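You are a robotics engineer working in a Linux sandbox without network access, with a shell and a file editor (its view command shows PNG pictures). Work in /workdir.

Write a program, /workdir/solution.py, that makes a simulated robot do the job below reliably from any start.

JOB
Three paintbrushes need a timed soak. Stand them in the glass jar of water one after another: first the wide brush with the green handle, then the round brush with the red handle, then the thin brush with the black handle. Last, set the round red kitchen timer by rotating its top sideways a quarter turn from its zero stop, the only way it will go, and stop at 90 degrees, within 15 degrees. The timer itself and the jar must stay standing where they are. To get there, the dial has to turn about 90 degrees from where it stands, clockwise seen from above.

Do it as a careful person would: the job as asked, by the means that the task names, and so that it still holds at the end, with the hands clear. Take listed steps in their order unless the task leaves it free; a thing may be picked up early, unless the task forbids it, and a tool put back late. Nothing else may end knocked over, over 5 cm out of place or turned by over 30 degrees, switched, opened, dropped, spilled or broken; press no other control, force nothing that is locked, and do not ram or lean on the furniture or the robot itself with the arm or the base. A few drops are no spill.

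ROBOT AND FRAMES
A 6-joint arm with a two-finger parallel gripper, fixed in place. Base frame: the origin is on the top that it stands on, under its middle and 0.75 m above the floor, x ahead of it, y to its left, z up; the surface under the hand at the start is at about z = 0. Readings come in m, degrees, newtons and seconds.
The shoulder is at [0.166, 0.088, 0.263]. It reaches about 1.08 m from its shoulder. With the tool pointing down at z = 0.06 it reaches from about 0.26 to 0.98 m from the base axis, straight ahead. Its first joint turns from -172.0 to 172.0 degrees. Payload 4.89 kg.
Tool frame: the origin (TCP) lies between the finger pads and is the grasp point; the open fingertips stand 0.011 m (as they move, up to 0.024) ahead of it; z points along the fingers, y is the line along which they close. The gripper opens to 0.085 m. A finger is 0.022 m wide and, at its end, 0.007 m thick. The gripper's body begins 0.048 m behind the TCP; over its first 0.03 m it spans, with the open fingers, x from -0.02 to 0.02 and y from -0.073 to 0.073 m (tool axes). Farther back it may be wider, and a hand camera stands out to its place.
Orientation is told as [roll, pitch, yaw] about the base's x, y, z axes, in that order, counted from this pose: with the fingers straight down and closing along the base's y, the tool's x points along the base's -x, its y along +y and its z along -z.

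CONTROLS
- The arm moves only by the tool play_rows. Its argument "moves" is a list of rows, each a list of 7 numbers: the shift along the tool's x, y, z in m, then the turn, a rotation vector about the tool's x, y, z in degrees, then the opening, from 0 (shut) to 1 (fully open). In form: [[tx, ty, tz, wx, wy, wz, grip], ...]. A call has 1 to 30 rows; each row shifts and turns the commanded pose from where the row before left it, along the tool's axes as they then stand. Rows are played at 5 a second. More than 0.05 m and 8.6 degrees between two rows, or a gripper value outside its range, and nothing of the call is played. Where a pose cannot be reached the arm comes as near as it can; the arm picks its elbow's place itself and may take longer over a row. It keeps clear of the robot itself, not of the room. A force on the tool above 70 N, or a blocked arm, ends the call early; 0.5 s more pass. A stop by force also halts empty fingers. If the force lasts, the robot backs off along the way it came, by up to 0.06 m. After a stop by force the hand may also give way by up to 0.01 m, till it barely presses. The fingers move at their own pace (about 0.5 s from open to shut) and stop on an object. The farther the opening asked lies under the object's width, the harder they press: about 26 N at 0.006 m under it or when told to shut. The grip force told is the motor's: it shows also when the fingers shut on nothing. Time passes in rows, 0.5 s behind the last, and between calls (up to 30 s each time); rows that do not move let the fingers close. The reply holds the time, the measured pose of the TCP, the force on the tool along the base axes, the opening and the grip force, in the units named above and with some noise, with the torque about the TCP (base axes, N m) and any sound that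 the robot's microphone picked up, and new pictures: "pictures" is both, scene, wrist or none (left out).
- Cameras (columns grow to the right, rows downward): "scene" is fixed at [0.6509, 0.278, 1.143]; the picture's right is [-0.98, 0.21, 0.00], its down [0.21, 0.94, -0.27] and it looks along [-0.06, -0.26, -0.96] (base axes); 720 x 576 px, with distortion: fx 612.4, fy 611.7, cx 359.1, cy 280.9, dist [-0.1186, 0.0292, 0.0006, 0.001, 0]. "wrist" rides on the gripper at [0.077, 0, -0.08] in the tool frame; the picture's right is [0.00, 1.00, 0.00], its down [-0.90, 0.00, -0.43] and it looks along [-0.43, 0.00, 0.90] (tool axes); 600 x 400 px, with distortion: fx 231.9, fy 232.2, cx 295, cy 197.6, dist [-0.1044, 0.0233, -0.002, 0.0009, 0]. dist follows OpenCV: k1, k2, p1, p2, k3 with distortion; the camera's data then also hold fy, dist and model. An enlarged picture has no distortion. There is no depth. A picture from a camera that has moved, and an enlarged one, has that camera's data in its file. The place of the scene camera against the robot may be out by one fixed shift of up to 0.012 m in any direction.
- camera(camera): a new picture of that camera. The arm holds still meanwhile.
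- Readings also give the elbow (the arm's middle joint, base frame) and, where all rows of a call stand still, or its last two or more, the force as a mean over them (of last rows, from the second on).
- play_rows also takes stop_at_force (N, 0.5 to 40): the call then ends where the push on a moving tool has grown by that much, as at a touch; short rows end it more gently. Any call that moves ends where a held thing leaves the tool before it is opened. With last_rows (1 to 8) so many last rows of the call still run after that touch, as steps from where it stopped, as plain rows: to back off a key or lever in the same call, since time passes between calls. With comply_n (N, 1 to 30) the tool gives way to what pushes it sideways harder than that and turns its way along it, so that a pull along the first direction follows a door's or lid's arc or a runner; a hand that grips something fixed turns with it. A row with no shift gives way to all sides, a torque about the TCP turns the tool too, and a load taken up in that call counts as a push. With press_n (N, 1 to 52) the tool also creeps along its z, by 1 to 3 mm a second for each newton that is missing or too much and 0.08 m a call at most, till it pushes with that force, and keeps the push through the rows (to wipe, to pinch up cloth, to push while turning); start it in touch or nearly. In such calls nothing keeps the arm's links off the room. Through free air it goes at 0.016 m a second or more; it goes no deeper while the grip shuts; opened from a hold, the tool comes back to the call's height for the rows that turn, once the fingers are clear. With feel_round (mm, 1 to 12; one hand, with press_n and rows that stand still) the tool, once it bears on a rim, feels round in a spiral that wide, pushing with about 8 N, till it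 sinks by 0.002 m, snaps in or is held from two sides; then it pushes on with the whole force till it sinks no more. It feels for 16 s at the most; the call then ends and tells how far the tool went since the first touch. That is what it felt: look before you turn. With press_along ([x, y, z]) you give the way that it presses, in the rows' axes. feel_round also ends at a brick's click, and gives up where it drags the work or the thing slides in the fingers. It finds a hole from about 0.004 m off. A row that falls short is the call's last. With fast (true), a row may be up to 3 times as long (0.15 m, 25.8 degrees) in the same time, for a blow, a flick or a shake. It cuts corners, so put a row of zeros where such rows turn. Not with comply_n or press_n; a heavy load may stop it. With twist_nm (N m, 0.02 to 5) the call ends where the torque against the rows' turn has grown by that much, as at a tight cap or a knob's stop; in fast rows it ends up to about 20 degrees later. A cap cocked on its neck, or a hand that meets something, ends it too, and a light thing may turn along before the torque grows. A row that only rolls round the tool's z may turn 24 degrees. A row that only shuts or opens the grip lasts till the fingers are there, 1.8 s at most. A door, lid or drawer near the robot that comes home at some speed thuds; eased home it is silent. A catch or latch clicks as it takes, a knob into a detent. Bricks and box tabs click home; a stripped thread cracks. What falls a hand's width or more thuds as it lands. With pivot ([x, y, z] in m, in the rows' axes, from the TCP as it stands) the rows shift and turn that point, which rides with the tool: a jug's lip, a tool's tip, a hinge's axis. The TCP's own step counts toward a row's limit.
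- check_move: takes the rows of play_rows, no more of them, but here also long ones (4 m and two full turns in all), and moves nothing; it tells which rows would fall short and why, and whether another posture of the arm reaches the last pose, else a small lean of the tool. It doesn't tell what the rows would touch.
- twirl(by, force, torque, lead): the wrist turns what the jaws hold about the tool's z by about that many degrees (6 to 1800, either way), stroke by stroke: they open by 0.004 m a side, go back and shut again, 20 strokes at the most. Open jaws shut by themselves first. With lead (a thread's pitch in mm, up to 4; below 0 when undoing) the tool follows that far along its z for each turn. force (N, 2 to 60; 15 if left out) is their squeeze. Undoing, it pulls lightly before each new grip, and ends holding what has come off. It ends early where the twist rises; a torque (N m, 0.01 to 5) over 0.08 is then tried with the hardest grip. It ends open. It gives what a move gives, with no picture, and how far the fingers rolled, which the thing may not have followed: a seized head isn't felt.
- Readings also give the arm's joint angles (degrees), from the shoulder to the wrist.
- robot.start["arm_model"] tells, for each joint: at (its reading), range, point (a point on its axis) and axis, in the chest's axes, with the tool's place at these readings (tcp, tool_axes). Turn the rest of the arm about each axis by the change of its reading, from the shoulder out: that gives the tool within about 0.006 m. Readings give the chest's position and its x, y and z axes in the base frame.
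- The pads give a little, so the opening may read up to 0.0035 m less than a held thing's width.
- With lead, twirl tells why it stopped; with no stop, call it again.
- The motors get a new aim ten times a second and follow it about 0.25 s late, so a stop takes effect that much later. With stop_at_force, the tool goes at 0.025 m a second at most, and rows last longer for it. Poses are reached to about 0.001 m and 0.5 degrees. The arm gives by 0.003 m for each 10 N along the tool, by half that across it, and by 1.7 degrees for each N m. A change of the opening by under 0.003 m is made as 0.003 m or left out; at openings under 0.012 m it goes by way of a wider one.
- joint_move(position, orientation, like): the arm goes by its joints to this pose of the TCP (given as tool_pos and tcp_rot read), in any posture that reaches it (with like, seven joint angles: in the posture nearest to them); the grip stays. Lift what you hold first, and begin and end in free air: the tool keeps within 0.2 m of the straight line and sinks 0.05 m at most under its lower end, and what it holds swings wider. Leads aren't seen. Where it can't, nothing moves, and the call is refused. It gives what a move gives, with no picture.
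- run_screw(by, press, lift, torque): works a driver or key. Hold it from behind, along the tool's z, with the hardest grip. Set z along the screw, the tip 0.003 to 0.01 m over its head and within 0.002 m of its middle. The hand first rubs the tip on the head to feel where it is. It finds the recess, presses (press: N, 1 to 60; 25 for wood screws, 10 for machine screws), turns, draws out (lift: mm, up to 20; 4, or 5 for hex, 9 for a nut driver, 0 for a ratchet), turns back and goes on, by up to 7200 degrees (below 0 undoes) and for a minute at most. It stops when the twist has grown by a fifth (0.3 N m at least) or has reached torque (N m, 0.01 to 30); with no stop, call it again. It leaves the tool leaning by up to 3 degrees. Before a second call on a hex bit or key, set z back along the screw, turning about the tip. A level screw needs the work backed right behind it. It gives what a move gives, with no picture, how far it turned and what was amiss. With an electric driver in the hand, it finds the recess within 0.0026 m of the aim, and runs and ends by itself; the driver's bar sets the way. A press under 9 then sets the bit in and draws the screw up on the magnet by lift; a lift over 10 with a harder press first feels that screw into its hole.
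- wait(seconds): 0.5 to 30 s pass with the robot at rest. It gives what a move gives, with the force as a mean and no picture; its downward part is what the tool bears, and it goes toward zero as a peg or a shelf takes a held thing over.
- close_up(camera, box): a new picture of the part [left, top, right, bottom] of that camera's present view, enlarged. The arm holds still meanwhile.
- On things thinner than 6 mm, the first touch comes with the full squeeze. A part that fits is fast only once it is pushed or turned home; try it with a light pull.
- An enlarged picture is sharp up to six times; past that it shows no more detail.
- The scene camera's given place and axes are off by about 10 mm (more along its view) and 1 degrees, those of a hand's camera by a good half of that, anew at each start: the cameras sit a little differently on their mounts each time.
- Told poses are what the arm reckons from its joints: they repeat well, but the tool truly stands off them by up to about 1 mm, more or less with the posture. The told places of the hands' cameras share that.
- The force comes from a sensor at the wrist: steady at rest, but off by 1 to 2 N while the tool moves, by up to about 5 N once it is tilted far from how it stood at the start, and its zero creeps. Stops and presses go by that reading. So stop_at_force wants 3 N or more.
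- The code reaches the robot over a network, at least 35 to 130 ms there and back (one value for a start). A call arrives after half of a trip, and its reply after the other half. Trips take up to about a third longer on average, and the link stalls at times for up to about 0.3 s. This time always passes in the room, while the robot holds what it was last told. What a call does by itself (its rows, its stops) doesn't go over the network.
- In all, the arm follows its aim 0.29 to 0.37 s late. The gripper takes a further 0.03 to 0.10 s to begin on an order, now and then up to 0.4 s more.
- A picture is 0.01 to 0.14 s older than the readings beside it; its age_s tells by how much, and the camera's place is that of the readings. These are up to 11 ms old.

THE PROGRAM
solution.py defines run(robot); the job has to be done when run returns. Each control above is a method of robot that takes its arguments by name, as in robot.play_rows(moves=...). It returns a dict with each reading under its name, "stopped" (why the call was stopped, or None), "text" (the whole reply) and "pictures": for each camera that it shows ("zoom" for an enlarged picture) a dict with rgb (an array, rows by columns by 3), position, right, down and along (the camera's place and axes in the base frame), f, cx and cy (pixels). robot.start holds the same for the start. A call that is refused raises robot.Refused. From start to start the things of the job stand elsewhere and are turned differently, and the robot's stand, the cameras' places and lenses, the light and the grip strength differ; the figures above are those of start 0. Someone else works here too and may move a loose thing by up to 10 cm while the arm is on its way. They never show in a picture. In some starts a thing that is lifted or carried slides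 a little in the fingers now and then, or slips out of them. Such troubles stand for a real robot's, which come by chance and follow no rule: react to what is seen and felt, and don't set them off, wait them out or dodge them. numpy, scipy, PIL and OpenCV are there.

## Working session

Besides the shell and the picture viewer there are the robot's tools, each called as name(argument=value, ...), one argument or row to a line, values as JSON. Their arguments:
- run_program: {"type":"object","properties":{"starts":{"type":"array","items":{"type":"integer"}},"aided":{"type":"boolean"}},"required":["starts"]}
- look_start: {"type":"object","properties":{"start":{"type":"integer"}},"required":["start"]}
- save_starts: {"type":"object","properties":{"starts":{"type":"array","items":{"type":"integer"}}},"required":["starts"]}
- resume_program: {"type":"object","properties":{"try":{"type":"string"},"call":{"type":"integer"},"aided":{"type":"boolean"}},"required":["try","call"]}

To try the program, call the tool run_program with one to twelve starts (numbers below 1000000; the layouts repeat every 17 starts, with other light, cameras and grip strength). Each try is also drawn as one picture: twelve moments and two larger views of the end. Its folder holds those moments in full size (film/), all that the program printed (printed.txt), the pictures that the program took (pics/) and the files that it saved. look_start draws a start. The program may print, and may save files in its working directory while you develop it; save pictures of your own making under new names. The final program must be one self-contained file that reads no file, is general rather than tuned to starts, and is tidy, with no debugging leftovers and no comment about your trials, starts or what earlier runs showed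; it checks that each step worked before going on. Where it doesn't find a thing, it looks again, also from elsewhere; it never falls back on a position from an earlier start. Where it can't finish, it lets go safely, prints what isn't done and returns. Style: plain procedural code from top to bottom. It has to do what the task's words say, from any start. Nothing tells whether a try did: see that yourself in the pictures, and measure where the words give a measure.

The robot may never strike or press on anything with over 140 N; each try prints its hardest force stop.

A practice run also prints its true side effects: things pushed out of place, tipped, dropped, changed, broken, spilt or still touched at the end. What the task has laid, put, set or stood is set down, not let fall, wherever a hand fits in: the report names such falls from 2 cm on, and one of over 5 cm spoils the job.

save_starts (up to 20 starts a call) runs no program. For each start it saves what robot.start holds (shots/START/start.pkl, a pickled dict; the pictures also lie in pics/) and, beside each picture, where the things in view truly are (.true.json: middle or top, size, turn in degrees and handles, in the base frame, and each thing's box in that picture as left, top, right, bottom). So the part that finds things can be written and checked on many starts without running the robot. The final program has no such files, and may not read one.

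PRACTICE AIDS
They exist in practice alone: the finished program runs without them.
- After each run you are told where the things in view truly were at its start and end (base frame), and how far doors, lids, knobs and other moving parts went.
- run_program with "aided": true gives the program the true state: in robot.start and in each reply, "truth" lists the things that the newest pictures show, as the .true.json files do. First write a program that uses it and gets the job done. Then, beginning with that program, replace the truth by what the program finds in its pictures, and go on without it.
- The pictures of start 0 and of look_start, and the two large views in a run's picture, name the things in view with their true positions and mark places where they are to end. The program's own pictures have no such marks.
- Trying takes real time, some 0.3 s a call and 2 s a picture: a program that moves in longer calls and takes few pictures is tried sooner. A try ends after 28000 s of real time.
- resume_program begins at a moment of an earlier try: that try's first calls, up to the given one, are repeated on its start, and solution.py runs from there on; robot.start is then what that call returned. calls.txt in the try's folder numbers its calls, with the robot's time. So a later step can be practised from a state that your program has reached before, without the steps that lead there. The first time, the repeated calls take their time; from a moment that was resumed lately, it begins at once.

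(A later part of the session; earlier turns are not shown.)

```bash
cd /workdir && ls && wc -l src/*.py && cat src/00_head.py src/10_arm.py src/20_move.py
```

```text
__pycache__
ana.py
build.sh
data.py
kin.py
lib.py
pics
runs
sheet.py
shots
show.py
solution.py
src
start0
tmp
util.py
   92 src/00_head.py
   89 src/10_arm.py
  105 src/20_move.py
  253 src/30_see.py
  168 src/35_look.py
  243 src/40_brush.py
  103 src/50_timer.py
   48 src/60_run.py
   68 src/dev_aided.py
   25 src/dev_spy.py
   35 src/dev_tail.py
 1229 total
"""Stand three paintbrushes, bristles down, in the jar of water; then wind the timer a quarter turn."""
import itertools

import cv2
import numpy as np
from scipy import ndimage
from scipy.spatial import ConvexHull
from scipy.spatial.transform import Rotation

# Lengths are in metres, angles in degrees. A pose is (position, 3 x 3 matrix of the tool's axes).
UP = np.array([0.0, 0.0, 1.0])
TOOL_DOWN = np.diag([-1.0, 1.0, -1.0])

# The robot.
SHOULDER = np.array([0.06, 0.0, 0.263])
UPPER_ARM, FOREARM, SIDE_STEP, WRIST_LINK, HAND_LINK = 0.425, 0.392, 0.134, 0.1, 0.242
JOINT_LOW = np.array([-170.0, -95, 2, -66, 10, -175])
JOINT_HIGH = np.array([170.0, 112, 164, 273, 170, 175])
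PLATE_MIDDLE, PLATE_HALF = np.array([0.018, -0.037, 0.05]), np.array([0.138, 0.168, 0.05])
MAST = np.array([-0.07, -0.16])
REACH = 1.15
CAMERA_AXES = ("right", "down", "along")
FULL_GAP = 0.085
FINGER_END = 0.024      # how far the nearly shut fingertips stand ahead of the TCP
FINGER_HALF = 0.011
PINCH = 0.021           # where along the tool's z a brush lies between the pads

# The things of the job.
ORDER = ("green", "red", "black")
TITLE = {"green": "wide green brush", "red": "round red brush", "black": "thin black brush", "jar": "jar", "timer": "timer"}
BRUSH_LENGTH = {"green": 0.185, "red": 0.175, "black": 0.175}
BRUSH_RADIUS = {"green": 0.006, "red": 0.0045, "black": 0.0025}
FERRULE_END = 0.041     # from the tip of the bristles to where the handle begins
JAR_HEIGHT, JAR_RADIUS, JAR_RIM, JAR_BORE, JAR_FLOOR = 0.092, 0.038, 0.0345, 0.0305, 0.006
TIMER_HEIGHT, TIMER_RADIUS, BAND_TOP, BAND_FOOT = 0.062, 0.031, 0.047, 0.0335
SEEN_AT = {"jar": 0.091, "timer": 0.049}    # height of the outline by which each is found
MAP_STEP = 0.005
CLUTTER_HEIGHT = 0.2    # anything on the table that is not known is taken to be this tall


class Trouble(Exception):
    """A step that could not be done."""


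# ---------------------------------------------------------------- geometry

def dot(a, b):
    return (a * b).sum(-1)


def norm(v):
    return np.linalg.norm(v, axis=-1)


def unit(v):
    return v / (norm(v)[..., None] + 1e-12)


def heading(angle):
    """Level unit vector at this azimuth."""
    a = np.radians(angle)
    return np.stack([np.cos(a), np.sin(a), np.zeros_like(a)], -1)


def azimuth(v):
    return np.degrees(np.arctan2(v[..., 1], v[..., 0]))


def turn(axis, angle):
    return Rotation.from_rotvec(np.radians(np.asarray(angle, float))[..., None] * axis).as_matrix()


def frame(x, z):
    x, z = np.broadcast_arrays(x, z)
    return np.stack([x, np.cross(z, x), z], -1)


def at_height(point, z):
    return np.array([point[0], point[1], z])


def segment_distance(points, a, b):
    t = np.clip(dot(points - a, b - a) / dot(b - a, b - a), 0, 1)
    return norm(points - a - t[..., None] * (b - a))


def cylinder_distance(points, middle, radius, height):
    out = norm(points[..., :2] - middle[:2]) - radius
    over = points[..., 2] - height
    return np.hypot(np.maximum(out, 0), np.maximum(over, 0)) + np.minimum(np.maximum(out, over), 0)


# ---------------------------------------------------------------- model of the arm

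def joints_for(p, axes):
    """Joint angles for tool poses (elbow up, wrist not flipped) and their least margin to a limit."""
    z = axes[..., 2]
    wrist = p - HAND_LINK * z - SHOULDER
    reach = norm(wrist[..., :2])
    q1 = azimuth(wrist) - np.degrees(np.arcsin(np.minimum(SIDE_STEP / reach, 1)))
    ahead, left = heading(q1), heading(q1 + 90)
    link = unit(np.cross(z, left))
    x, h = dot(wrist - WRIST_LINK * link, ahead), (wrist - WRIST_LINK * link)[..., 2]
    q3 = np.arccos(np.clip((x * x + h * h - UPPER_ARM ** 2 - FOREARM ** 2) / (2 * UPPER_ARM * FOREARM), -1, 1))
    q2 = np.arctan2(x, h) - np.arctan2(FOREARM * np.sin(q3), UPPER_ARM + FOREARM * np.cos(q3))
    q4 = (q2 + q3 + np.arctan2(link[..., 2], dot(link, ahead)) + 1.33) % (2 * np.pi) - 1.33
    q5 = np.arccos(np.clip(dot(z, left), -1, 1))
    q6 = np.arctan2(dot(axes[..., 0], np.cross(link, z)), -dot(axes[..., 0], link))
    q = np.stack([q1, *np.degrees([q2, q3, q4, q5, q6])], -1)
    margin = np.minimum(q - JOINT_LOW, JOINT_HIGH - q).min(-1)
    return q, np.where(reach > SIDE_STEP + 0.02, margin, -1.0)


def arm_points(q):
    """Elbow, first wrist joint, the arm's sideways axis, the wrist link's direction and the tool pose."""
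    _, q2, q3, q4, q5, q6 = np.radians(np.moveaxis(q, -1, 0))[..., None]
    ahead, left = heading(q[..., 0]), heading(q[..., 0] + 90)
    elbow = SHOULDER + UPPER_ARM * (np.sin(q2) * ahead + np.cos(q2) * UP)
    wrist = elbow + FOREARM * (np.sin(q2 + q3) * ahead + np.cos(q2 + q3) * UP)
    link = np.cos(q2 + q3 - q4) * ahead - np.sin(q2 + q3 - q4) * UP
    z = np.sin(q5) * np.cross(left, link) + np.cos(q5) * left
    x = np.sin(q6) * np.cross(link, z) - np.cos(q6) * link
    return elbow, wrist, left, link, wrist + SIDE_STEP * left + WRIST_LINK * link + HAND_LINK * z, frame(x, z)


def body_balls(q, gap):
    """Balls that cover the arm: their middles and radii. The first six are the fingers, the last five the forearm."""
    elbow, wrist, left, link, p, axes = arm_points(q)
    y = gap / 2 + 0.004
    hand = np.array([(0, s * side, z, r) for side, z, r in
                     [(y, 0.008, 0.011), (y + 0.005, -0.01, 0.015), (0.7 * y + 0.022, -0.033, 0.019),
                      (0.044 + gap / 12, -0.062, 0.024)] for s in (-1, 1)]
                    + [(0, 0, -0.07, 0.028), (0.08, 0, -0.092, 0.031), (0.05, 0, -0.115, 0.025)]
                    + [(0, 0, z, 0.043) for z in (-0.11, -0.15, -0.195, -0.24, -0.27)])
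    bend = wrist + SIDE_STEP * left
    arm = [bend + k * link for k in (0.05, 0, -0.03)] + [wrist + k * left for k in (0.065, -0.02)]
    arm += [wrist + k * (elbow - wrist) for k in (0, 0.17, 0.35, 0.55, 0.8)]
    middles = np.concatenate([p[..., None, :] + hand[:, :3] @ np.swapaxes(axes, -1, -2), np.stack(arm, -2)], -2)
    return middles, np.concatenate([hand[:, 3], np.full(len(arm), 0.047)])


def room_to(job, points, skip=()):
    """Distance from points to the robot's stand and to the things that stand on the table."""
    past = np.abs(points - PLATE_MIDDLE) - PLATE_HALF
    gaps = [norm(np.maximum(past, 0)), cylinder_distance(points, MAST, 0.03, 2.0),
            cylinder_distance(points, SHOULDER, 0.065, 0.34)]
    for name, radius, height in (("jar", JAR_RADIUS, JAR_HEIGHT), ("timer", TIMER_RADIUS, TIMER_HEIGHT)):
        if name in job["places"] and name not in skip:
            gaps.append(cylinder_distance(points, job["places"][name], radius, height))
    for colour, (tip, end) in job["standing"].items():
        if colour not in skip:
            gaps.append(segment_distance(points, tip, end) - BRUSH_RADIUS[colour])
    return np.min(gaps, 0)


def bare_around(job, points):
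    """How far it is, on the level, from points to the nearest spot that isn't known to be bare wood."""
    cells = np.moveaxis((points[..., 1::-1] + REACH) / MAP_STEP, -1, 0).round().astype(int)
    return job["bare around"][tuple(cells.clip(0, len(job["bare around"]) - 1))]


def pose_cost(job, p, axes, gap, skip=(), held=None):
    """What speaks against tool poses: infinite if out of reach or in contact, else growing as it gets tight."""
    q, margin = joints_for(p, axes)
    middles, radii = body_balls(q, gap)
    elbow, _, left, *_ = arm_points(q)
    room = (room_to(job, middles, skip) - radii).min(-1)
    room = np.minimum(room, (middles[..., 2] - radii)[..., 6:].min(-1) - 0.005)
    side = (SIDE_STEP * left)[..., None, :]
    upper_arm = segment_distance(middles[..., :-7, :], SHOULDER + side, elbow[..., None, :] + side)
    forearm = segment_distance(middles[..., :11, :], middles[..., -5:-4, :], elbow[..., None, :])
    room = np.minimum(room, np.minimum((upper_arm - radii[:-7]).min(-1) - 0.055, (forearm - radii[:11]).min(-1) - 0.04))
    low = np.maximum(CLUTTER_HEIGHT - (middles[..., 2] - radii), 0)
    clutter = (low * np.clip((radii + 0.02 - bare_around(job, middles)) / 0.03, 0, 1)).sum(-1)
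    if held is not None:
        points = p[..., None, :] + np.linspace(*held, 8) @ np.swapaxes(axes, -1, -2)
        room = np.minimum(room, np.minimum(room_to(job, points, skip), points[..., 2] - 0.01).min(-1) - 0.006)
    cost = 3 * clutter + 3 * np.maximum(1 - room / 0.03, 0) ** 2 + 2 * np.maximum(1 - margin / 20, 0) ** 2
    return np.where((margin > 3) & (room > 0), cost, np.inf)


# ---------------------------------------------------------------- moving

def note(job, reply):
    """Keep the newest readings."""
    job["reply"] = reply
    job["p"] = np.array(reply["tool_pos"])
    job["axes"] = Rotation.from_euler("xyz", reply["tcp_rot"], degrees=True).as_matrix() @ TOOL_DOWN
    return reply


def rows_through(start, poses, gap, step=0.04, angle=8.0):
    """Rows that lead from the start pose through the poses, each within the step and the angle."""
    rows = []
    p, axes = start
    for next_p, next_axes in poses:
        spin = Rotation.from_matrix(axes.T @ next_axes).as_rotvec(degrees=True)
        count = max(int(np.ceil(max(norm(next_p - p) / step, norm(spin) / angle))), 1)
        for _ in range(count):
            rows.append([float(v) for v in (*(axes.T @ (next_p - p) / count), *(spin / count), gap / FULL_GAP)])
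            axes = axes @ Rotation.from_rotvec(spin / count, degrees=True).as_matrix()
        p = next_p
    return rows


def still_rows(job, count):
    return [[0.0] * 6 + [job["gap"] / FULL_GAP]] * count


def play(job, rows, **options):
    """Play rows; True if none of the calls was cut short."""
    for first in range(0, len(rows), 30):
        if note(job, job["robot"].play_rows(moves=rows[first:first + 30], **options))["stopped"]:
            return False
    return True


def move(job, poses, step=0.04, **options):
    """Go through the poses and come to rest; True if the last one was reached."""
    rows = rows_through((job["p"], job["axes"]), poses, job["gap"], step)
    return play(job, rows + still_rows(job, 1), **options) and norm(job["p"] - poses[-1][0]) < 0.005


def shift(job, way, step=0.02, **options):
    return move(job, [(job["p"] + way, job["axes"])], step, **options)


def set_gap(job, gap):
    job["gap"] = gap
    play(job, still_rows(job, 3))


def in_reach(job, poses):
    """Ask the robot whether it can go through the poses from where it is."""
    if len(poses) > 30:
        poses = [poses[i] for i in np.linspace(0, len(poses) - 1, 30).round().astype(int)]
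    rows = rows_through((job["p"], job["axes"]), poses, job["gap"], np.inf, np.inf)
    try:
        return job["robot"].check_move(moves=rows)["text"].startswith("every row is in reach")
    except job["robot"].Refused:
        return False


def routes(job, goal):
    """Ways through free air to a pose, best first. The wrist turns joint by joint, so that it never winds up."""
    start_q, goal_q = joints_for(job["p"], job["axes"])[0], joints_for(*goal)[0]
    s = np.linspace(0, 1, 41)[:, None]
    found = []
    for straight, height, wait in itertools.product((True, False), (0, 0.16, 0.24, 0.32, 0.4), (0, 0.25)):
        along = np.clip((s - wait) / (1 - 2 * wait), 0, 1) if straight else s
        *_, p, axes = arm_points(start_q + along * (goal_q - start_q))
        level = np.clip((s - wait / 2) / (1 - wait), 0, 1)
        if straight:
            p = job["p"] + level * (goal[0] - job["p"])
        ramp = np.clip(np.minimum(s, 1 - s) / 0.2, 0, 1)
        p = p + UP * ramp * np.maximum(height - p[:, 2:], 0)
        cost = pose_cost(job, p, axes, job["gap"], held=job["held"])[2:-1]
        smooth = np.abs(np.diff(joints_for(p, axes)[0], axis=0)).max() < 25
        if smooth and np.isfinite(cost).all():
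            length = norm(np.diff(p, axis=0)).sum()
            found.append((cost.max() + 2 * cost.mean() + length + (not straight), list(zip(p, axes))))
    return [thin_out(path) for _, path in sorted(found, key=lambda f: f[0])]


def thin_out(path):
    """Drop the poses of a path that lie less than about a row apart."""
    kept = [path[0]]
    for pose, following in zip(path[1:-1], path[2:]):
        angle = np.degrees(Rotation.from_matrix(kept[-1][1].T @ following[1]).magnitude())
        if norm(following[0] - kept[-1][0]) > 0.036 or angle > 7.5:
            kept.append(pose)
    return kept[1:] + [path[-1]]


def travel(job, goal, then=(), detour=True):
    """Go through free air to a pose from which the poses in `then` can be reached; True on arrival."""
    for path in routes(job, goal)[:3]:
        if in_reach(job, path + list(then)):
            return move(job, path)
    if not detour:
        return False
    middle = at_height(SHOULDER, 0.33) + 0.5 * heading(azimuth(job["p"] + goal[0] - 2 * SHOULDER))
    upright = frame(-heading(azimuth(middle - SHOULDER)), -UP)
    return travel(job, (middle, upright), detour=False) and travel(job, goal, then, detour=False)
```

```bash
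cd /workdir && cat src/30_see.py
```

```text
# ---------------------------------------------------------------- pictures

def project(picture, points):
    """Column and row at which points show in a picture."""
    seen = (points - picture["position"]) @ np.transpose([picture[axis] for axis in CAMERA_AXES])
    x, y = np.moveaxis(seen[..., :2] / np.maximum(seen[..., 2:], 0.01), -1, 0)
    k1, k2, p1, p2, k3 = picture.get("dist", np.zeros(5))
    r = np.minimum(x * x + y * y, 3)
    bulge = 1 + r * (k1 + r * (k2 + r * k3))
    return np.stack([picture["cx"] + picture["f"] * (x * bulge + 2 * p1 * x * y + p2 * (r + 2 * x * x)),
                     picture["cy"] + picture.get("fy", picture["f"]) * (y * bulge + p1 * (r + 2 * y * y) + 2 * p2 * x * y)], -1)


def with_layers(picture):
    """Add colour layers to a picture. They are logarithmic and counted from the wood's colour, to suit any light."""
    r, g, b = np.moveaxis(np.log(cv2.GaussianBlur(picture["rgb"].astype(np.float32), (0, 0), 0.6) + 8), -1, 0)
    warmth = r - b
    tint = r - g + 0.65 * (b - g)       # about 0 for wood and for greys, above 0 for red and below for green
    wood = (warmth > 0.8) & (np.abs(tint) < 0.35)
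    wood |= wood.mean() < 0.05
    tint -= np.median(tint[wood])
    black = np.minimum(np.median(r[wood]) - r, 0.3 + 1.5 * (np.median(warmth[wood]) - warmth))
    layers = {"r": r, "g": g, "b": b, "warmth": warmth, "tint": tint, "green": -tint / 0.4, "red": tint / 0.75,
              "black": np.maximum(black - 3 * np.maximum(np.abs(tint) - 0.15, 0), -0.3)}
    return dict(picture, layers=layers)


def sample(picture, layer, points):
    """A layer's values at points in the room; NaN where they are out of the picture."""
    pixels = np.moveaxis(project(picture, points), -1, 0)[::-1]
    return ndimage.map_coordinates(picture["layers"][layer], pixels, order=1, cval=np.nan)


def level_grid(middle, half, step):
    ticks = np.arange(-round(half / step), round(half / step) + 1) * step
    return middle + np.stack(np.meshgrid(ticks, ticks, [0.0]), -1)[:, :, 0]


def firm(contrast):
    """Cap a contrast, so that no single spot can carry a match."""
    return np.tanh(1.5 * np.nan_to_num(contrast))


def peaks(score, count, apart):
    """Indices of the highest local maxima of a map."""
    rows, columns = np.nonzero((score == ndimage.maximum_filter(score, apart)) & (score > 0))
    best = np.argsort(-score[rows, columns])[:count]
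    return rows[best], columns[best]


def best_fit(match, guesses, spread):
    """Improve guessed parameters by a random search that narrows down; gives the best ones and their match."""
    random = np.random.default_rng(0)
    for narrowing in 0.7 ** np.arange(11):
        kept = guesses[np.argsort(-match(guesses))[:8]]
        tried = np.repeat(kept, 25, 0)
        guesses = np.concatenate([kept, tried + narrowing * np.array(spread) * random.standard_normal(tried.shape)])
    scores = match(guesses)
    return guesses[scores.argmax()], scores.max()


# ---------------------------------------------------------------- what the things look like

def brush_match(picture, colour, tips, ends, shown=np.inf):
    """How well a picture shows the brush at each of these places, up to 1: a handle that ends, and a bright ferrule.

    Only the part within `shown` of the tip is counted.
    """
    butt = BRUSH_LENGTH[colour] - 0.006
    way = unit(ends - tips)[:, None]

    def shades(layer, stations):
        """The layer on the brush, and how far it stands out from both sides."""
        axis = tips[:, None] + stations[:, None] * way
        across = unit(np.cross(way, axis - picture["position"]))
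        radius = BRUSH_RADIUS[colour] * np.interp(stations, (0.013, FERRULE_END, 0.075, butt), (0.6, 0.77, 1, 0.57))
        offsets = np.outer(radius, (-0.65, 0, 0.65, -1.15, 1.15)) + (0, 0, 0, -0.0013, 0.0013)
        values = sample(picture, layer, axis[:, :, None] + offsets[..., None] * across[:, :, None])
        return values[..., :3].mean(-1), firm(values[..., :3].mean(-1) - values[..., 3:].max(-1))

    past = np.array([0.001, 0.003, 0.007])
    handle = shades(colour, np.linspace(FERRULE_END + 0.001, min(butt - 0.001, shown), 24))[1]
    handle = 0.8 * handle.mean(-1) + 0.2 * handle[:, [0, 1, -2, -1]].mean(-1)
    joint = firm(shades(colour, FERRULE_END + past)[0] - shades(colour, FERRULE_END - past)[0]).mean(-1)
    ferrule = shades("b", FERRULE_END - np.linspace(0.002, 0.024, 5))[1].mean(-1)
    beyond = np.abs(shades(colour, butt + past)[1]).mean(-1) if shown > butt else 0
    return handle * (0.5 + 0.3 * joint + 0.3 * ferrule) - 0.2 * beyond


def streaks(picture, colour, middle, half, count):
    """Middles and azimuths of the streaks on the table around a point that look most like a brush's handle."""
    grid = level_grid(at_height(middle, 0.004), half + 0.1, 0.002)
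    weights = {"green": (-1.5, 0, -3), "red": (0, -1.5, 3), "black": (-1.5, -1, 0)}[colour]
    like = sum(weight * sample(picture, layer, grid) for weight, layer in zip(weights, ("r", "g", "tint")))
    like = cv2.GaussianBlur(np.nan_to_num(like), (0, 0), 0.6)
    size = len(grid)
    best, best_angle = np.zeros((size, size)), np.zeros((size, size))
    for angle in np.arange(0, 180, 3.0):
        to_level = cv2.getRotationMatrix2D((size // 2, size // 2), angle, 1)
        turned = cv2.blur(cv2.warpAffine(like, to_level, (size, size)), (3, 1))
        sides = [np.roll(turned, k, 0) for k in (-9, -5, 5, 9)]
        high, low = np.max(sides, 0), np.min(sides, 0)
        ridge = cv2.blur(np.tanh(turned - high) - 0.3 * np.tanh(high - low), (21, 1))
        parts = [np.roll(ridge, k, 1) for k in (-22, 0, 22)]
        beyond = np.maximum(np.roll(ridge, 58, 1), np.roll(ridge, -58, 1)).clip(0)
        bar = cv2.warpAffine(sum(parts) / 6 + np.min(parts, 0) / 2 - 0.6 * beyond, to_level, (size, size),
                             flags=cv2.INTER_LINEAR | cv2.WARP_INVERSE_MAP)
        best_angle[bar > best] = angle
        best = np.maximum(best, bar)
    found = peaks(best * (norm((grid - middle)[..., :2]) < half) * (norm(grid) < REACH), count, 31)
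    return grid[found], best_angle[found]


def lying_brush(picture, colour, middle, angle):
    """Fit a lying brush to a streak; gives its ends (tip first) and the match."""
    length = BRUSH_LENGTH[colour]

    def ends(guess):
        handle = np.insert(guess[..., :2], 2, BRUSH_RADIUS[colour] * 0.8, -1)
        way = heading(guess[..., 2])
        return handle + way * (length / 2 + 0.018), handle - way * (length / 2 - 0.018)

    guesses = [[*(middle + along * heading(angle) + aside * heading(angle + 90))[:2], angle + swing]
               for along in np.arange(-0.02, 0.021, 0.004) for aside in np.arange(-0.0045, 0.005, 0.0015)
               for swing in (-2, 0, 2, 178, 180, 182)]
    guess, score = best_fit(lambda g: brush_match(picture, colour, *ends(g)), np.array(guesses), (0.002, 0.002, 1))
    return np.array(ends(guess)), score


def standing_brush(views, colour, jar):
    """Fit a brush that stands in the jar on its bristles to some pictures; gives its ends and the match."""
    widest = JAR_BORE - BRUSH_RADIUS[colour]

    def ends(guess):
        foot, mouth = (part * np.minimum(limit / (norm(part)[..., None] + 1e-9), 1)
                       for part, limit in ((guess[..., :2], JAR_RIM), (guess[..., 2:], widest + 0.002)))
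        tip = jar + np.insert(foot, 2, JAR_FLOOR, -1)
        return tip, tip + BRUSH_LENGTH[colour] * unit(jar + np.insert(mouth, 2, JAR_HEIGHT, -1) - tip)

    def match(guess):
        return np.mean([brush_match(picture, colour, *ends(guess)) for picture in views], 0)

    guesses = [[*(JAR_BORE * heading(angle + skew)[:2]), *(share * widest * heading(angle)[:2])]
               for angle in np.arange(0, 360, 3.0) for skew in np.arange(90, 271, 12.0) for share in (1, 0.7, 0.3)]
    guess, score = best_fit(match, np.array(guesses), (0.004, 0.004, 0.002, 0.002))
    return np.array(ends(guess)), score


def held_brush(picture, colour, p, axes, held):
    """Fit the brush in the hand, which may have slid or swung between the pads; gives its ends (tool axes), match."""
    reach, _, _ = grip_of(held)
    way = unit(held[0] - held[1])
    pivot = held[0] - reach * way
    shown = reach - 0.02 if colour == "black" else np.inf       # black doesn't show between the dark fingers

    def ends(guess):
        spin = turn(np.array([0.0, 1, 0]), -guess[..., 1])
        return [pivot + np.einsum("...ij,...j", spin, end - pivot + guess[..., :1] * way) + guess[..., [aside]] * (0, 1, 0)
                for end, aside in zip(held, (2, 3))]

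    def match(guess):
        slide, swing = guess[:, 0], guess[:, 1]
        unlikely = 2 * np.abs(slide) + np.abs(swing) / 1000
        if reach > 0.11:        # held by its butt, a brush can only swing down
            unlikely += np.maximum(-swing, 0) / 40
        if colour == "black":
            unlikely += 6 * np.abs(slide) + 0.08 * np.tanh(np.abs(swing) / 6)
        return brush_match(picture, colour, *(p + end @ axes.T for end in ends(guess)), shown) - unlikely

    guesses = itertools.product(np.arange(-0.008, 0.03, 0.004), np.arange(-40, 51, 2.0), *[(-0.002, 0, 0.002)] * 2)
    guess, score = best_fit(match, np.array(list(guesses)), (0.002, 1.5, 0.001, 0.001))
    return np.array(ends(guess)) * (1, 0, 1), score


def ring(middles, radii):
    """Points on level circles round each middle: indexed by middle, direction and radius."""
    return middles[:, None, None] + heading(np.arange(0, 360, 7.5))[:, None] * np.array(radii)[:, None]


def jar_match(picture, middles):
    """How well a picture shows the jar's pale rim round each of these middles."""
    blue = sample(picture, "b", ring(middles, (JAR_BORE - 0.0012, JAR_BORE + 0.0009, JAR_RIM - 0.0009, JAR_RIM + 0.0012)))
    return (firm(1.5 * (blue[..., 1] - blue[..., 0])) + firm(blue[..., 2] - blue[..., 3])).mean(-1) / 2


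def timer_match(picture, middles):
    """How well a picture shows the outline of the timer's red top round each of these middles."""
    red = sample(picture, "red", ring(middles, TIMER_RADIUS + np.array([-0.009, -0.0025, 0.0015, 0.006])))
    return (firm(red[..., 1] - red[..., 2]) + firm(red[..., 0] - red[..., 3])).mean(-1) / 2


def round_spots(picture, name, middle, half, count):
    """The places around a point that look most like the jar's rim or the timer's top."""
    step = 0.002
    grid = level_grid(at_height(middle, SEEN_AT[name]), half + 0.05, step)
    radius = norm(level_grid(np.zeros(3), 0.05, step))
    if name == "jar":
        like = np.clip(1.1 - sample(picture, "warmth", grid), 0, 0.8) / 0.8
        bands = [(JAR_BORE - 0.001, JAR_RIM + 0.001, 1), (0, JAR_BORE - 0.008, -0.55), (JAR_RIM + 0.005, 0.05, -0.55)]
    else:
        like = np.clip(2 * sample(picture, "red", grid) - 0.6, 0, 1)
        bands = [(0, TIMER_RADIUS - 0.003, 1), (TIMER_RADIUS + 0.004, 0.05, -1)]
    masks = [((radius >= low) & (radius < high), weight) for low, high, weight in bands]
    score = cv2.filter2D(np.nan_to_num(like), -1, sum(weight * mask / mask.sum() for mask, weight in masks))
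    if name == "jar":
        coloured = np.nan_to_num(np.abs(sample(picture, "tint", grid)) > 0.25).astype(np.float32)
        score -= 0.7 * cv2.blur(coloured, (31, 31))
    return grid[peaks(score * (norm((grid - middle)[..., :2]) < half) * (norm(grid) < REACH), count, 15)]


def round_thing(picture, name, spot, depth=0.0):
    """Fit the jar's rim or the timer's top near a spot, free in height by about `depth`; gives middle and match."""
    match = jar_match if name == "jar" else timer_match
    guesses = level_grid(spot, 0.014, 0.002).reshape(-1, 3)
    sight = guesses - picture["position"]
    guesses = np.concatenate([guesses + k * depth * sight / sight[:, 2:] for k in ((-2, -1, 0, 1, 2) if depth else (0,))])
    return best_fit(lambda middles: match(picture, middles), guesses, (0.0015, 0.0015, depth / 2))


def finds(picture, name, middle, half, count):
    """Where a brush may lie, or the jar or the timer stand, around a point: (points, match), best first."""
    if name in ORDER:
        found = [lying_brush(picture, name, *streak) for streak in zip(*streaks(picture, name, middle, half, count))]
    else:
        spots = [at_height(middle, SEEN_AT[name]), *round_spots(picture, name, middle, half, count)]
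        found = [(place[None], score) for place, score in (round_thing(picture, name, spot) for spot in spots)]
    return sorted(found, key=lambda find: -find[1])


def timer_side(picture, timer):
    """Unwrap the side of the timer that faces the camera.

    Gives the timer's place, the azimuths that are seen, and for each the ink of the digits and the pointer's red;
    or None where the white band doesn't show.
    """
    azimuths = np.round(azimuth(picture["position"] - timer)).astype(int) + np.arange(-50, 51)

    def side(layer, places, heights):
        round_it = TIMER_RADIUS * heading(azimuths.astype(float))[:, None] + np.array(heights)[:, None] * UP
        return sample(picture, layer, places[..., None, None, :] + round_it)

    def match(places):
        red = side("red", places, (BAND_TOP + 0.0012, BAND_TOP - 0.0012))
        warm = side("warmth", places, (BAND_FOOT - 0.0022, BAND_FOOT + 0.0012))
        return (firm(red[..., 0] - red[..., 1]) + firm(warm[..., 0] - warm[..., 1])).mean(-1) / 2

    place, score = best_fit(match, level_grid(timer, 0.008, 0.001).reshape(-1, 3), (0.001, 0.001, 0))
    if score < 0.45:
        return None
    light = np.nan_to_num(side("g", place, np.linspace(BAND_TOP - 0.0055, BAND_TOP - 0.002, 8)).mean(-1))
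    ink = ndimage.uniform_filter1d(ndimage.grey_closing(light, 25) - light, 3)
    red = np.nan_to_num(side("red", place, np.linspace(BAND_FOOT - 0.01, BAND_FOOT - 0.004, 6)).min(-1))
    return place, azimuths % 360, np.tanh(ink / 0.15) - 0.5, red - ndimage.grey_opening(red, 13)
```

```bash
cd /workdir && cat src/35_look.py src/40_brush.py
```

```text
# ---------------------------------------------------------------- looking

SURE = {"green": 0.45, "red": 0.45, "black": 0.4, "jar": 0.3, "timer": 0.55}    # matches that leave no doubt


def corrected(job, camera, picture):
    offset = job["offset"][camera]
    return dict(picture, position=picture["position"] + (job["axes"] @ offset if camera == "wrist" else offset))


def look(job, camera, middle=None, radius=None):
    """A new picture; with a middle and a radius, an enlarged one of that ball."""
    if middle is None:
        return with_layers(corrected(job, camera, job["robot"].camera(camera=camera)["pictures"][camera]))
    whole = dict(job["cameras"][camera])
    if camera == "wrist":
        whole.update({key: job["axes"] @ whole[key] for key in CAMERA_AXES}, position=job["p"] + job["axes"] @ whole["position"])
    whole = corrected(job, camera, whole)
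    size = np.array(whole["rgb"].shape[1::-1])
    half = size * np.clip(radius * whole["f"] / dot(middle - whole["position"], whole["along"]) / size[1], 1 / 12, 0.45)
    centre = np.clip(project(whole, middle), half, size - half)
    reply = job["robot"].close_up(camera=camera, box=[int(v) for v in (*(centre - half), *(centre + half))])
    return with_layers(corrected(job, camera, reply["pictures"]["zoom"]))


def view(job, target, distance, facing=None, sight=15):
    """Bring the hand's camera to a distance from a target that then lies `sight` degrees off the fingers' way.

    The camera stands toward the azimuth `facing` if one is given and can be reached. True on arrival.
    """
    tilts = np.repeat([0, 15, 30], [1, 8, 8])
    leans = turn(heading(45.0 * np.arange(len(tilts))), tilts)
    axes = (leans[:, None] @ frame(heading(np.arange(0, 360, 15.0)), -UP)).reshape(-1, 3, 3)
    ahead = np.array([-np.sin(np.radians(sight)), 0, np.cos(np.radians(sight))])
    p = target - axes @ (job["cameras"]["wrist"]["position"] + distance * ahead)
    cost = pose_cost(job, p, axes, job["gap"], held=job["held"]) + np.repeat(tilts, 24) / 12
    cost += np.abs(joints_for(p, axes)[0] - joints_for(job["p"], job["axes"])[0]).max(-1) / 200
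    if facing is not None:
        cost += 4 * norm(heading(azimuth(axes[..., 0])) - heading(facing))
    return any(travel(job, (p[i], axes[i])) for i in np.argsort(cost)[:5] if np.isfinite(cost[i]))


def note_place(job, name, points):
    if name in ORDER:
        job["lying"][name] = points
    else:
        job["places"][name] = at_height(points[0], 0)


def search(job, name, camera, picture):
    """Look for a thing all over a picture and make sure of it in an enlarged one; True if it was found."""
    middle = picture["position"] - picture["along"] * picture["position"][2] / min(picture["along"][2], -0.5)
    found = finds(picture, name, middle, 0.85 if camera == "scene" else 0.45, 14 if name == "black" else 6)
    for points, score in found[:5]:
        if score > 0.1:
            close = look(job, camera, points.mean(0), 0.125 if name in ORDER else 0.09)
            for points, score in finds(close, name, points.mean(0), 0.06, 2):
                jar = job["places"].get("jar")
                in_jar = name in ORDER and jar is not None and segment_distance(jar, *points) < JAR_BORE
                if score > SURE[name] and not in_jar:
                    note_place(job, name, points)
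                    return True
    return False


def locate(job, name):
    """Find a brush on the table, the jar or the timer anew; where it doesn't show, look from elsewhere."""
    job["lying"].pop(name, None)
    if search(job, name, "scene", look(job, "scene")):
        return True
    set_gap(job, FULL_GAP if job["held"] is None else job["gap"])
    ahead = azimuth(job["cameras"]["scene"]["position"])
    for far, swing in ((0.45, 0), (0.45, 50), (0.45, -50), (0.75, 0), (0.75, 30), (0.75, -30)):
        if view(job, far * heading(ahead + swing), 0.42):
            if any(search(job, name, camera, look(job, camera)) for camera in ("scene", "wrist")):
                return True
    return False


def look_down_at(job, name, distance, facing=None, depth=0.0):
    """Look at the jar or the timer from above, wherever it is now; gives the picture and the middle seen in it."""
    for _ in range(3):
        target = at_height(job["places"][name], SEEN_AT[name])
        if not view(job, target, distance, facing):
            raise Trouble(f"the hand's camera cannot get over the {name}")
        picture = look(job, "wrist", target + 0.03 * UP, 0.1)
        spot = finds(picture, name, target, 0.07, 2)[0][0][0]
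        middle, score = round_thing(picture, name, spot, depth)
        if score > SURE[name] + 0.15:
            note_place(job, name, middle[None])
            if norm((middle - target)[:2]) < 0.04:
                return picture, middle
        elif not locate(job, name):
            break
    raise Trouble(f"the {name} cannot be found")


def calibrate(job):
    """Find how far both cameras stand off their told places, from where the jar's rim shows as the hand turns."""
    by_scene = job["places"]["jar"]
    middles, turns = [], []
    for _ in range(6):
        facing = azimuth(turns[-1][:, 0]) + 120 if turns else None
        middles.append(look_down_at(job, "jar", 0.2, facing, depth=0.008)[1])
        turns.append(job["axes"])
        if len(turns) >= 3:
            # For each view: seen middle + axes @ offset = the rim's true middle. The last rows keep the offset small.
            terms = np.concatenate([np.c_[axes, -np.eye(3, 2)] for axes in turns[-3:]] + [0.05 * np.eye(3, 5)])
            wanted = np.concatenate([SEEN_AT["jar"] * UP - middle for middle in middles[-3:]] + [np.zeros(3)])
            solution = np.linalg.lstsq(terms, wanted, rcond=None)[0]
            if np.abs(terms @ solution - wanted).max() < 0.004:
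                break
    else:
        raise Trouble("the views of the jar do not agree")
    job["places"]["jar"] = at_height(solution[3:], 0)
    job["offset"]["wrist"] = solution[:3]
    if norm(job["places"]["jar"] - by_scene) < 0.045:
        job["offset"]["scene"] = job["places"]["jar"] - by_scene
        for things, name in [(job["places"], "timer")] + [(job["lying"], colour) for colour in ORDER]:
            if name in things:
                things[name] = things[name] + job["offset"]["scene"]


def map_bare_wood(job, picture):
    """Add what a scene picture shows of bare wood to the map. Brushes, jar and timer don't count as clutter."""
    grid = level_grid(np.zeros(3), REACH, MAP_STEP)
    bare = (sample(picture, "warmth", grid) > 0.65) & (np.abs(sample(picture, "tint", grid)) < 0.3)
    for name, place in job["places"].items():
        sight = at_height(place, SEEN_AT[name]) - picture["position"]
        bare |= segment_distance(grid, place, picture["position"] - sight * picture["position"][2] / sight[2]) < 0.052
    for ends in job["lying"].values():
        bare |= segment_distance(grid, *ends) < 0.012
    job["bare"] = job["bare"] | ndimage.median_filter(bare, 7)
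    job["bare around"] = MAP_STEP * ndimage.distance_transform_edt(job["bare"])


def survey(job):
    """Find the things of the job, calibrate the cameras and map the bare part of the table."""
    first = job["robot"].start["pictures"]["scene"]
    missing = [name for name in ("jar", "timer", *ORDER) if not search(job, name, "scene", with_layers(first))]
    for name in missing:
        if not locate(job, name):
            raise Trouble(f"the {TITLE[name]} cannot be found")
    set_gap(job, FULL_GAP)
    calibrate(job)
    map_bare_wood(job, with_layers(corrected(job, "scene", first)))
    map_bare_wood(job, look(job, "scene"))
    look_down_at(job, "timer", 0.25)
    map_bare_wood(job, look(job, "scene"))
    job["table"] = ConvexHull(np.concatenate([list(job["places"].values()), *job["lying"].values()])[:, :2])


def look_into_jar(job, colours):
    """See from two sides or more which of these brushes stand in the jar, and how."""
    set_gap(job, FULL_GAP)
    views, facing = [], None
    for step in (150, 100, 170, None):
        picture, _ = look_down_at(job, "jar", 0.3, facing)
        views.append(dict(picture, position=picture["position"] - job["places"]["jar"]))
        if len(views) >= 2:
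            fits = {colour: standing_brush(views[-2:], colour, np.zeros(3)) for colour in colours}
            standing = {colour: job["places"]["jar"] + ends for colour, (ends, score) in fits.items() if score > 0.28}
            if len(standing) == len(colours) or step is None:
                break
        facing = azimuth(job["axes"][:, 0]) + step
    job["standing"] = standing


# ---------------------------------------------------------------- brushes

OPEN_FOR_BRUSH = 0.036
OPEN_TO_LET_GO = 0.028
HOVER = 0.075


def grasp_pose(tip, way, grip):
    """Tool pose on a lying brush. `way` points to the bristles; grip is (distance from the tip, slant, camera side)."""
    reach, slant, side = grip
    cos, sin = np.cos(np.radians(slant)), np.sin(np.radians(slant))
    axes = frame(side * (cos * way + sin * UP), sin * way - cos * UP)
    p = tip - reach * way - PINCH * axes[..., 2]
    p[..., 2] = FINGER_END * cos + FINGER_HALF * abs(sin) + 0.001
    return p, axes


def grip_of(held):
    """The grip that goes with a held brush's ends."""
    way = unit(held[0] - held[1])
    return dot(held[0] - PINCH * UP, way), np.clip(np.degrees(np.arcsin(way[2])), -45, 45), np.sign(way[0])


def hover_over(pose):
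    p, axes = pose
    return p + HOVER * unit(UP - axes[..., 2]), axes


def grasp_cost(job, colour, tip, way, grip):
    """What speaks against a grip on a lying brush, other brushes under the fingers included."""
    p, axes = grasp_pose(tip, way, grip)
    cost = pose_cost(job, p, axes, OPEN_FOR_BRUSH) + pose_cost(job, *hover_over((p, axes)), OPEN_FOR_BRUSH)
    swept = (tip - grip[0] * way)[..., None, :] + np.linspace(-0.025, 0.025, 5)[:, None] * axes[..., None, :, 1]
    for other, ends in job["lying"].items():
        if other != colour:
            cost = cost + 30 * np.maximum(1 - segment_distance(swept, *ends).min(-1) / 0.028, 0)
    return cost


def standing_grips(colour):
    """Grips from which a brush can be stood in the jar, each with its drawback."""
    return [((BRUSH_LENGTH[colour] - 0.047, slant, 1), abs(slant - 31) / 8) for slant in (30, 35, 25, 20)]


def ranked_grips(job, colour):
    """Grips on a lying brush, best first, each with whether it will do for standing the brush up."""
    tip, end = job["lying"][colour]
    choices = [(grip, drawback, True) for grip, drawback in standing_grips(colour)]
    flattest = 20 if colour == "black" else 0       # only a slanted finger's corner gets down to so thin a handle
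    choices += [((reach, slant, side), 8 + abs(abs(slant) - flattest) / 10 + abs(reach - 0.08) * 40
                 + (side * slant < 0) + (side < 0), False)
                for reach in (0.06, 0.08, 0.1) for slant in range(-40, 41, 10) for side in (1, -1)]
    costs = [drawback + grasp_cost(job, colour, tip, unit(tip - end), grip) for grip, drawback, _ in choices]
    return [(choices[i][0], choices[i][2]) for i in np.argsort(costs) if np.isfinite(costs[i])]


def holds_brush(job):
    """Whether the brush that was picked up is still between the fingers."""
    if job["reply"]["finger_gap"] < 0.0015:
        job["held"] = None
    return job["held"] is not None


def hover_over_brush(job, colour):
    """Bring the open hand over a brush and look, until the brush is where the hand is; gives the grip, or None."""
    for _ in range(4):
        tip, end = job["lying"][colour]
        for grip, will_do in ranked_grips(job, colour)[:6]:
            pose = grasp_pose(tip, unit(tip - end), grip)
            if travel(job, hover_over(pose), [pose]):
                break
        else:
            raise Trouble(f"the {TITLE[colour]} is out of reach")
        found = finds(look(job, "wrist"), colour, (tip + end) / 2, 0.14, 4)
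        if not found or found[0][1] < SURE[colour] - 0.1:
            return None
        job["lying"][colour] = found[0][0]
        if norm(job["lying"][colour] - (tip, end)).max() < 0.012:
            return grip, will_do
    return None


def pick_up(job, colour):
    """Take a brush from the table, if it is there; True if the grip will do for standing it in the jar."""
    set_gap(job, OPEN_FOR_BRUSH + 0.02)
    choice = hover_over_brush(job, colour)
    tip, end = job["lying"].pop(colour)
    if choice is None:
        return False
    p, axes = grasp_pose(tip, unit(tip - end), choice[0])
    job["gap"] = OPEN_FOR_BRUSH
    if move(job, [(hover_over((p, axes))[0] * 0.4 + p * 0.6, axes)], 0.02, stop_at_force=8):
        move(job, [(p + 0.008 * UP, axes), (p - 0.006 * UP, axes)], 0.003, stop_at_force=3)
    if job["p"][2] < p[2] + 0.008:      # the fingertips are on the table, and not on something else
        set_gap(job, 0.016)
        set_gap(job, 0.0)
        job["held"] = ((np.array([tip, end]) - job["p"]) @ job["axes"]) * (1, 0, 1)
    move(job, [hover_over((job["p"], job["axes"]))], 0.015)
    return choice[1]


def look_at_held(job, colour):
    """See how the brush sits in the hand; gives how far its tip is from where it was thought to be."""
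    tip, end = job["p"] + job["held"] @ job["axes"].T
    picture = look(job, "wrist", 0.7 * tip + 0.3 * end, 0.06) if colour == "black" else look(job, "wrist")
    held, score = held_brush(picture, colour, job["p"], job["axes"], job["held"])
    moved = norm(held[0] - job["held"][0])
    if score < 0.3 or moved < 0.005:
        return 0.0
    job["held"] = held
    return moved


def let_go(job):
    """Open the fingers a little and draw them off the brush."""
    set_gap(job, OPEN_TO_LET_GO)
    job["held"] = None
    shift(job, HOVER * unit(UP - 2 * job["axes"][:, 2]), 0.015)


def ranked_beds(job, colour):
    """Bare places (tip, way) for the held brush from which it can be taken up by a better grip, best first."""
    length, hull = BRUSH_LENGTH[colour], job["table"]
    spans = [np.arange(low, high, 0.02) for low, high in zip(hull.min_bound, hull.max_bound)]
    x, y, angle = (v.ravel() for v in np.meshgrid(*spans, np.arange(0, 360, 15.0)))
    way = heading(angle)
    tips = np.stack([x, y, 0 * x], -1) + way * length / 2
    points = tips[:, None] - np.linspace(0, length, 9)[:, None] * way[:, None]
    inside = -(points[:, 1:-1, :2] @ hull.equations[:, :2].T + hull.equations[:, 2]).max((1, 2))
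    room = np.min([bare_around(job, points), room_to(job, points) - 0.01]
                  + [segment_distance(points, *ends) - 0.015 for ends in job["lying"].values()], (0, 2))
    usable = (inside > -0.005) & (room > 0.015)
    tips, way = tips[usable], way[usable]
    cost = (grasp_cost(job, colour, tips, way, grip_of(job["held"]))
            + grasp_cost(job, colour, tips, way, standing_grips(colour)[0][0]) + 3 * norm(tips - job["p"])
            + 3 * np.maximum(1 - room[usable] / 0.06, 0) + 3 * np.maximum(1 - inside[usable] / 0.04, 0))
    return [(tips[i], way[i]) for i in np.argsort(cost)[:8] if np.isfinite(cost[i])]


def lay_down(job, colour):
    """Lay the held brush on a bare part of the table, turned so that it can be taken up by a better grip."""
    for tip, way in ranked_beds(job, colour):
        pose = grasp_pose(tip, way, grip_of(job["held"]))
        if travel(job, hover_over(pose), [pose]) or not holds_brush(job):
            break
    else:
        raise Trouble(f"there is no free place to lay the {TITLE[colour]} down")
    if not holds_brush(job):
        return
    look_at_held(job, colour)
    p, axes = grasp_pose(tip, way, grip_of(job["held"]))
    move(job, [hover_over((p, axes)), (p + 0.025 * UP, axes)], 0.02)
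    move(job, [(p - 0.006 * UP, axes)], 0.003, stop_at_force=4)
    shift(job, 0.002 * UP)
    job["lying"][colour] = np.array([tip, tip - BRUSH_LENGTH[colour] * way])
    let_go(job)


def entry_pose(held, foot, rise, spin):
    """Tool pose that puts the held brush's tip on the foot point with its handle along `rise`."""
    tip, end = held
    down = unit(tip - end)
    in_hand = frame(unit(UP - down[2] * down), down)
    across = heading(spin)
    axes = frame(unit(across - dot(across, rise)[..., None] * rise), -rise) @ in_hand.T
    return foot - axes @ tip, axes


def ranked_entries(job, colour, tried):
    """Ways to put the held brush in the jar, best first: (foot point, direction upward, spin about it)."""
    jar, radius = job["places"]["jar"], BRUSH_RADIUS[colour]
    disc = np.concatenate([np.zeros((1, 3)), heading(np.arange(0, 360, 45.0)) / 2, heading(np.arange(0, 360, 22.5))])
    foot = jar + JAR_FLOOR * UP + np.repeat(disc, len(disc), 0) * (JAR_BORE - 0.011)
    mouth = jar + JAR_HEIGHT * UP + np.tile(disc, (len(disc), 1)) * (JAR_BORE - radius - 0.007)
    rise = unit(mouth - foot)
    points = foot[:, None] + np.linspace(0, 0.2, 41)[:, None] * rise[:, None]
    room = np.min([np.full(len(foot), 0.012)] + [segment_distance(points, *ends).min(1) - radius - BRUSH_RADIUS[other]
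                                                  for other, ends in job["standing"].items()], 0)
    lean = np.degrees(np.arccos(rise[:, 2]))
    line_cost = 8 * (1 - room / 0.012) + abs(lean - 14) / 6 + 30 * norm((foot - jar)[:, :2]) + 70 * norm((mouth - jar)[:, :2])
    for earlier_foot, earlier_rise in tried:
        line_cost += 4 * np.maximum(1 - norm(points - earlier_foot - np.linspace(0, 0.2, 41)[:, None] * earlier_rise).mean(1) / 0.02, 0)
    overhang = jar + 0.08 * unit(rise * (1, 1, 0))       # a brush sinks the way it leans: keep it off the work to come
    for place in [job["places"]["timer"], *(end for _, end in job["lying"].values())]:
        line_cost += 4 * np.maximum(1 - norm(overhang - place) / 0.14, 0)
    best = np.repeat(np.argsort(line_cost)[:150], 24)
    foot, rise, spin = foot[best], rise[best], np.tile(np.arange(0, 360, 15.0), 150)
    p, axes = entry_pose(job["held"], foot, rise, spin)
    tilt = np.degrees(np.arccos(-axes[:, 2, 2]))
    cost = line_cost[best] + tilt / 10 + np.abs(joints_for(p, axes)[0] - joints_for(job["p"], job["axes"])[0]).max(-1) / 150
    for back, weight in ((0, 1), (0.04, 0.3), (0.17, 0.3)):
        cost += weight * pose_cost(job, p + back * rise, axes, OPEN_TO_LET_GO)
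    return [(foot[i], rise[i], spin[i]) for i in np.argsort(cost)[:8] if np.isfinite(cost[i])]


def stand_in_jar(job, colour):
    """Carry the held brush to the jar, lower it to the bottom and let go. Where it can't, the brush is still held."""
    tried = []
    for attempt in range(5):
        if attempt == 0 or tried:
            look_down_at(job, "jar", 0.3)
            if holds_brush(job):
                look_at_held(job, colour)
        if not holds_brush(job):
            return
        for foot, rise, spin in ranked_entries(job, colour, tried):
            p, axes = entry_pose(job["held"], foot, rise, spin)
            if travel(job, (p + 0.17 * rise, axes), [(p, axes)]) or not holds_brush(job):
                break
        else:
            return
        if not holds_brush(job) or look_at_held(job, colour):
            continue
        if move(job, [(p + 0.12 * rise, axes)], 0.02):
            move(job, [(p, axes)], 0.004, stop_at_force=3)
        if dot(job["p"] - p, rise) < 0.016 or not holds_brush(job):
            look(job, "wrist")
            shift(job, 0.001 * rise)
            let_go(job)
            shift(job, 0.06 * UP)
            job["standing"][colour] = np.array([foot, foot + BRUSH_LENGTH[colour] * rise])
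            return
        move(job, [(p + 0.17 * rise, axes)], 0.015)
        tried.append((foot, rise))


def soak(job, colour):
    """Get a brush to stand in the jar beside those that are there, and see that it does."""
    for _ in range(8):
        if colour not in job["lying"] and not locate(job, colour):
            raise Trouble(f"the {TITLE[colour]} cannot be found")
        will_do = pick_up(job, colour)
        if holds_brush(job) and will_do:
            stand_in_jar(job, colour)
            if not holds_brush(job):
                look_into_jar(job, {*job["standing"], colour})
                if colour in job["standing"]:
                    return
        if holds_brush(job):
            lay_down(job, colour)
    raise Trouble(f"the {TITLE[colour]} could not be stood in the jar")
```

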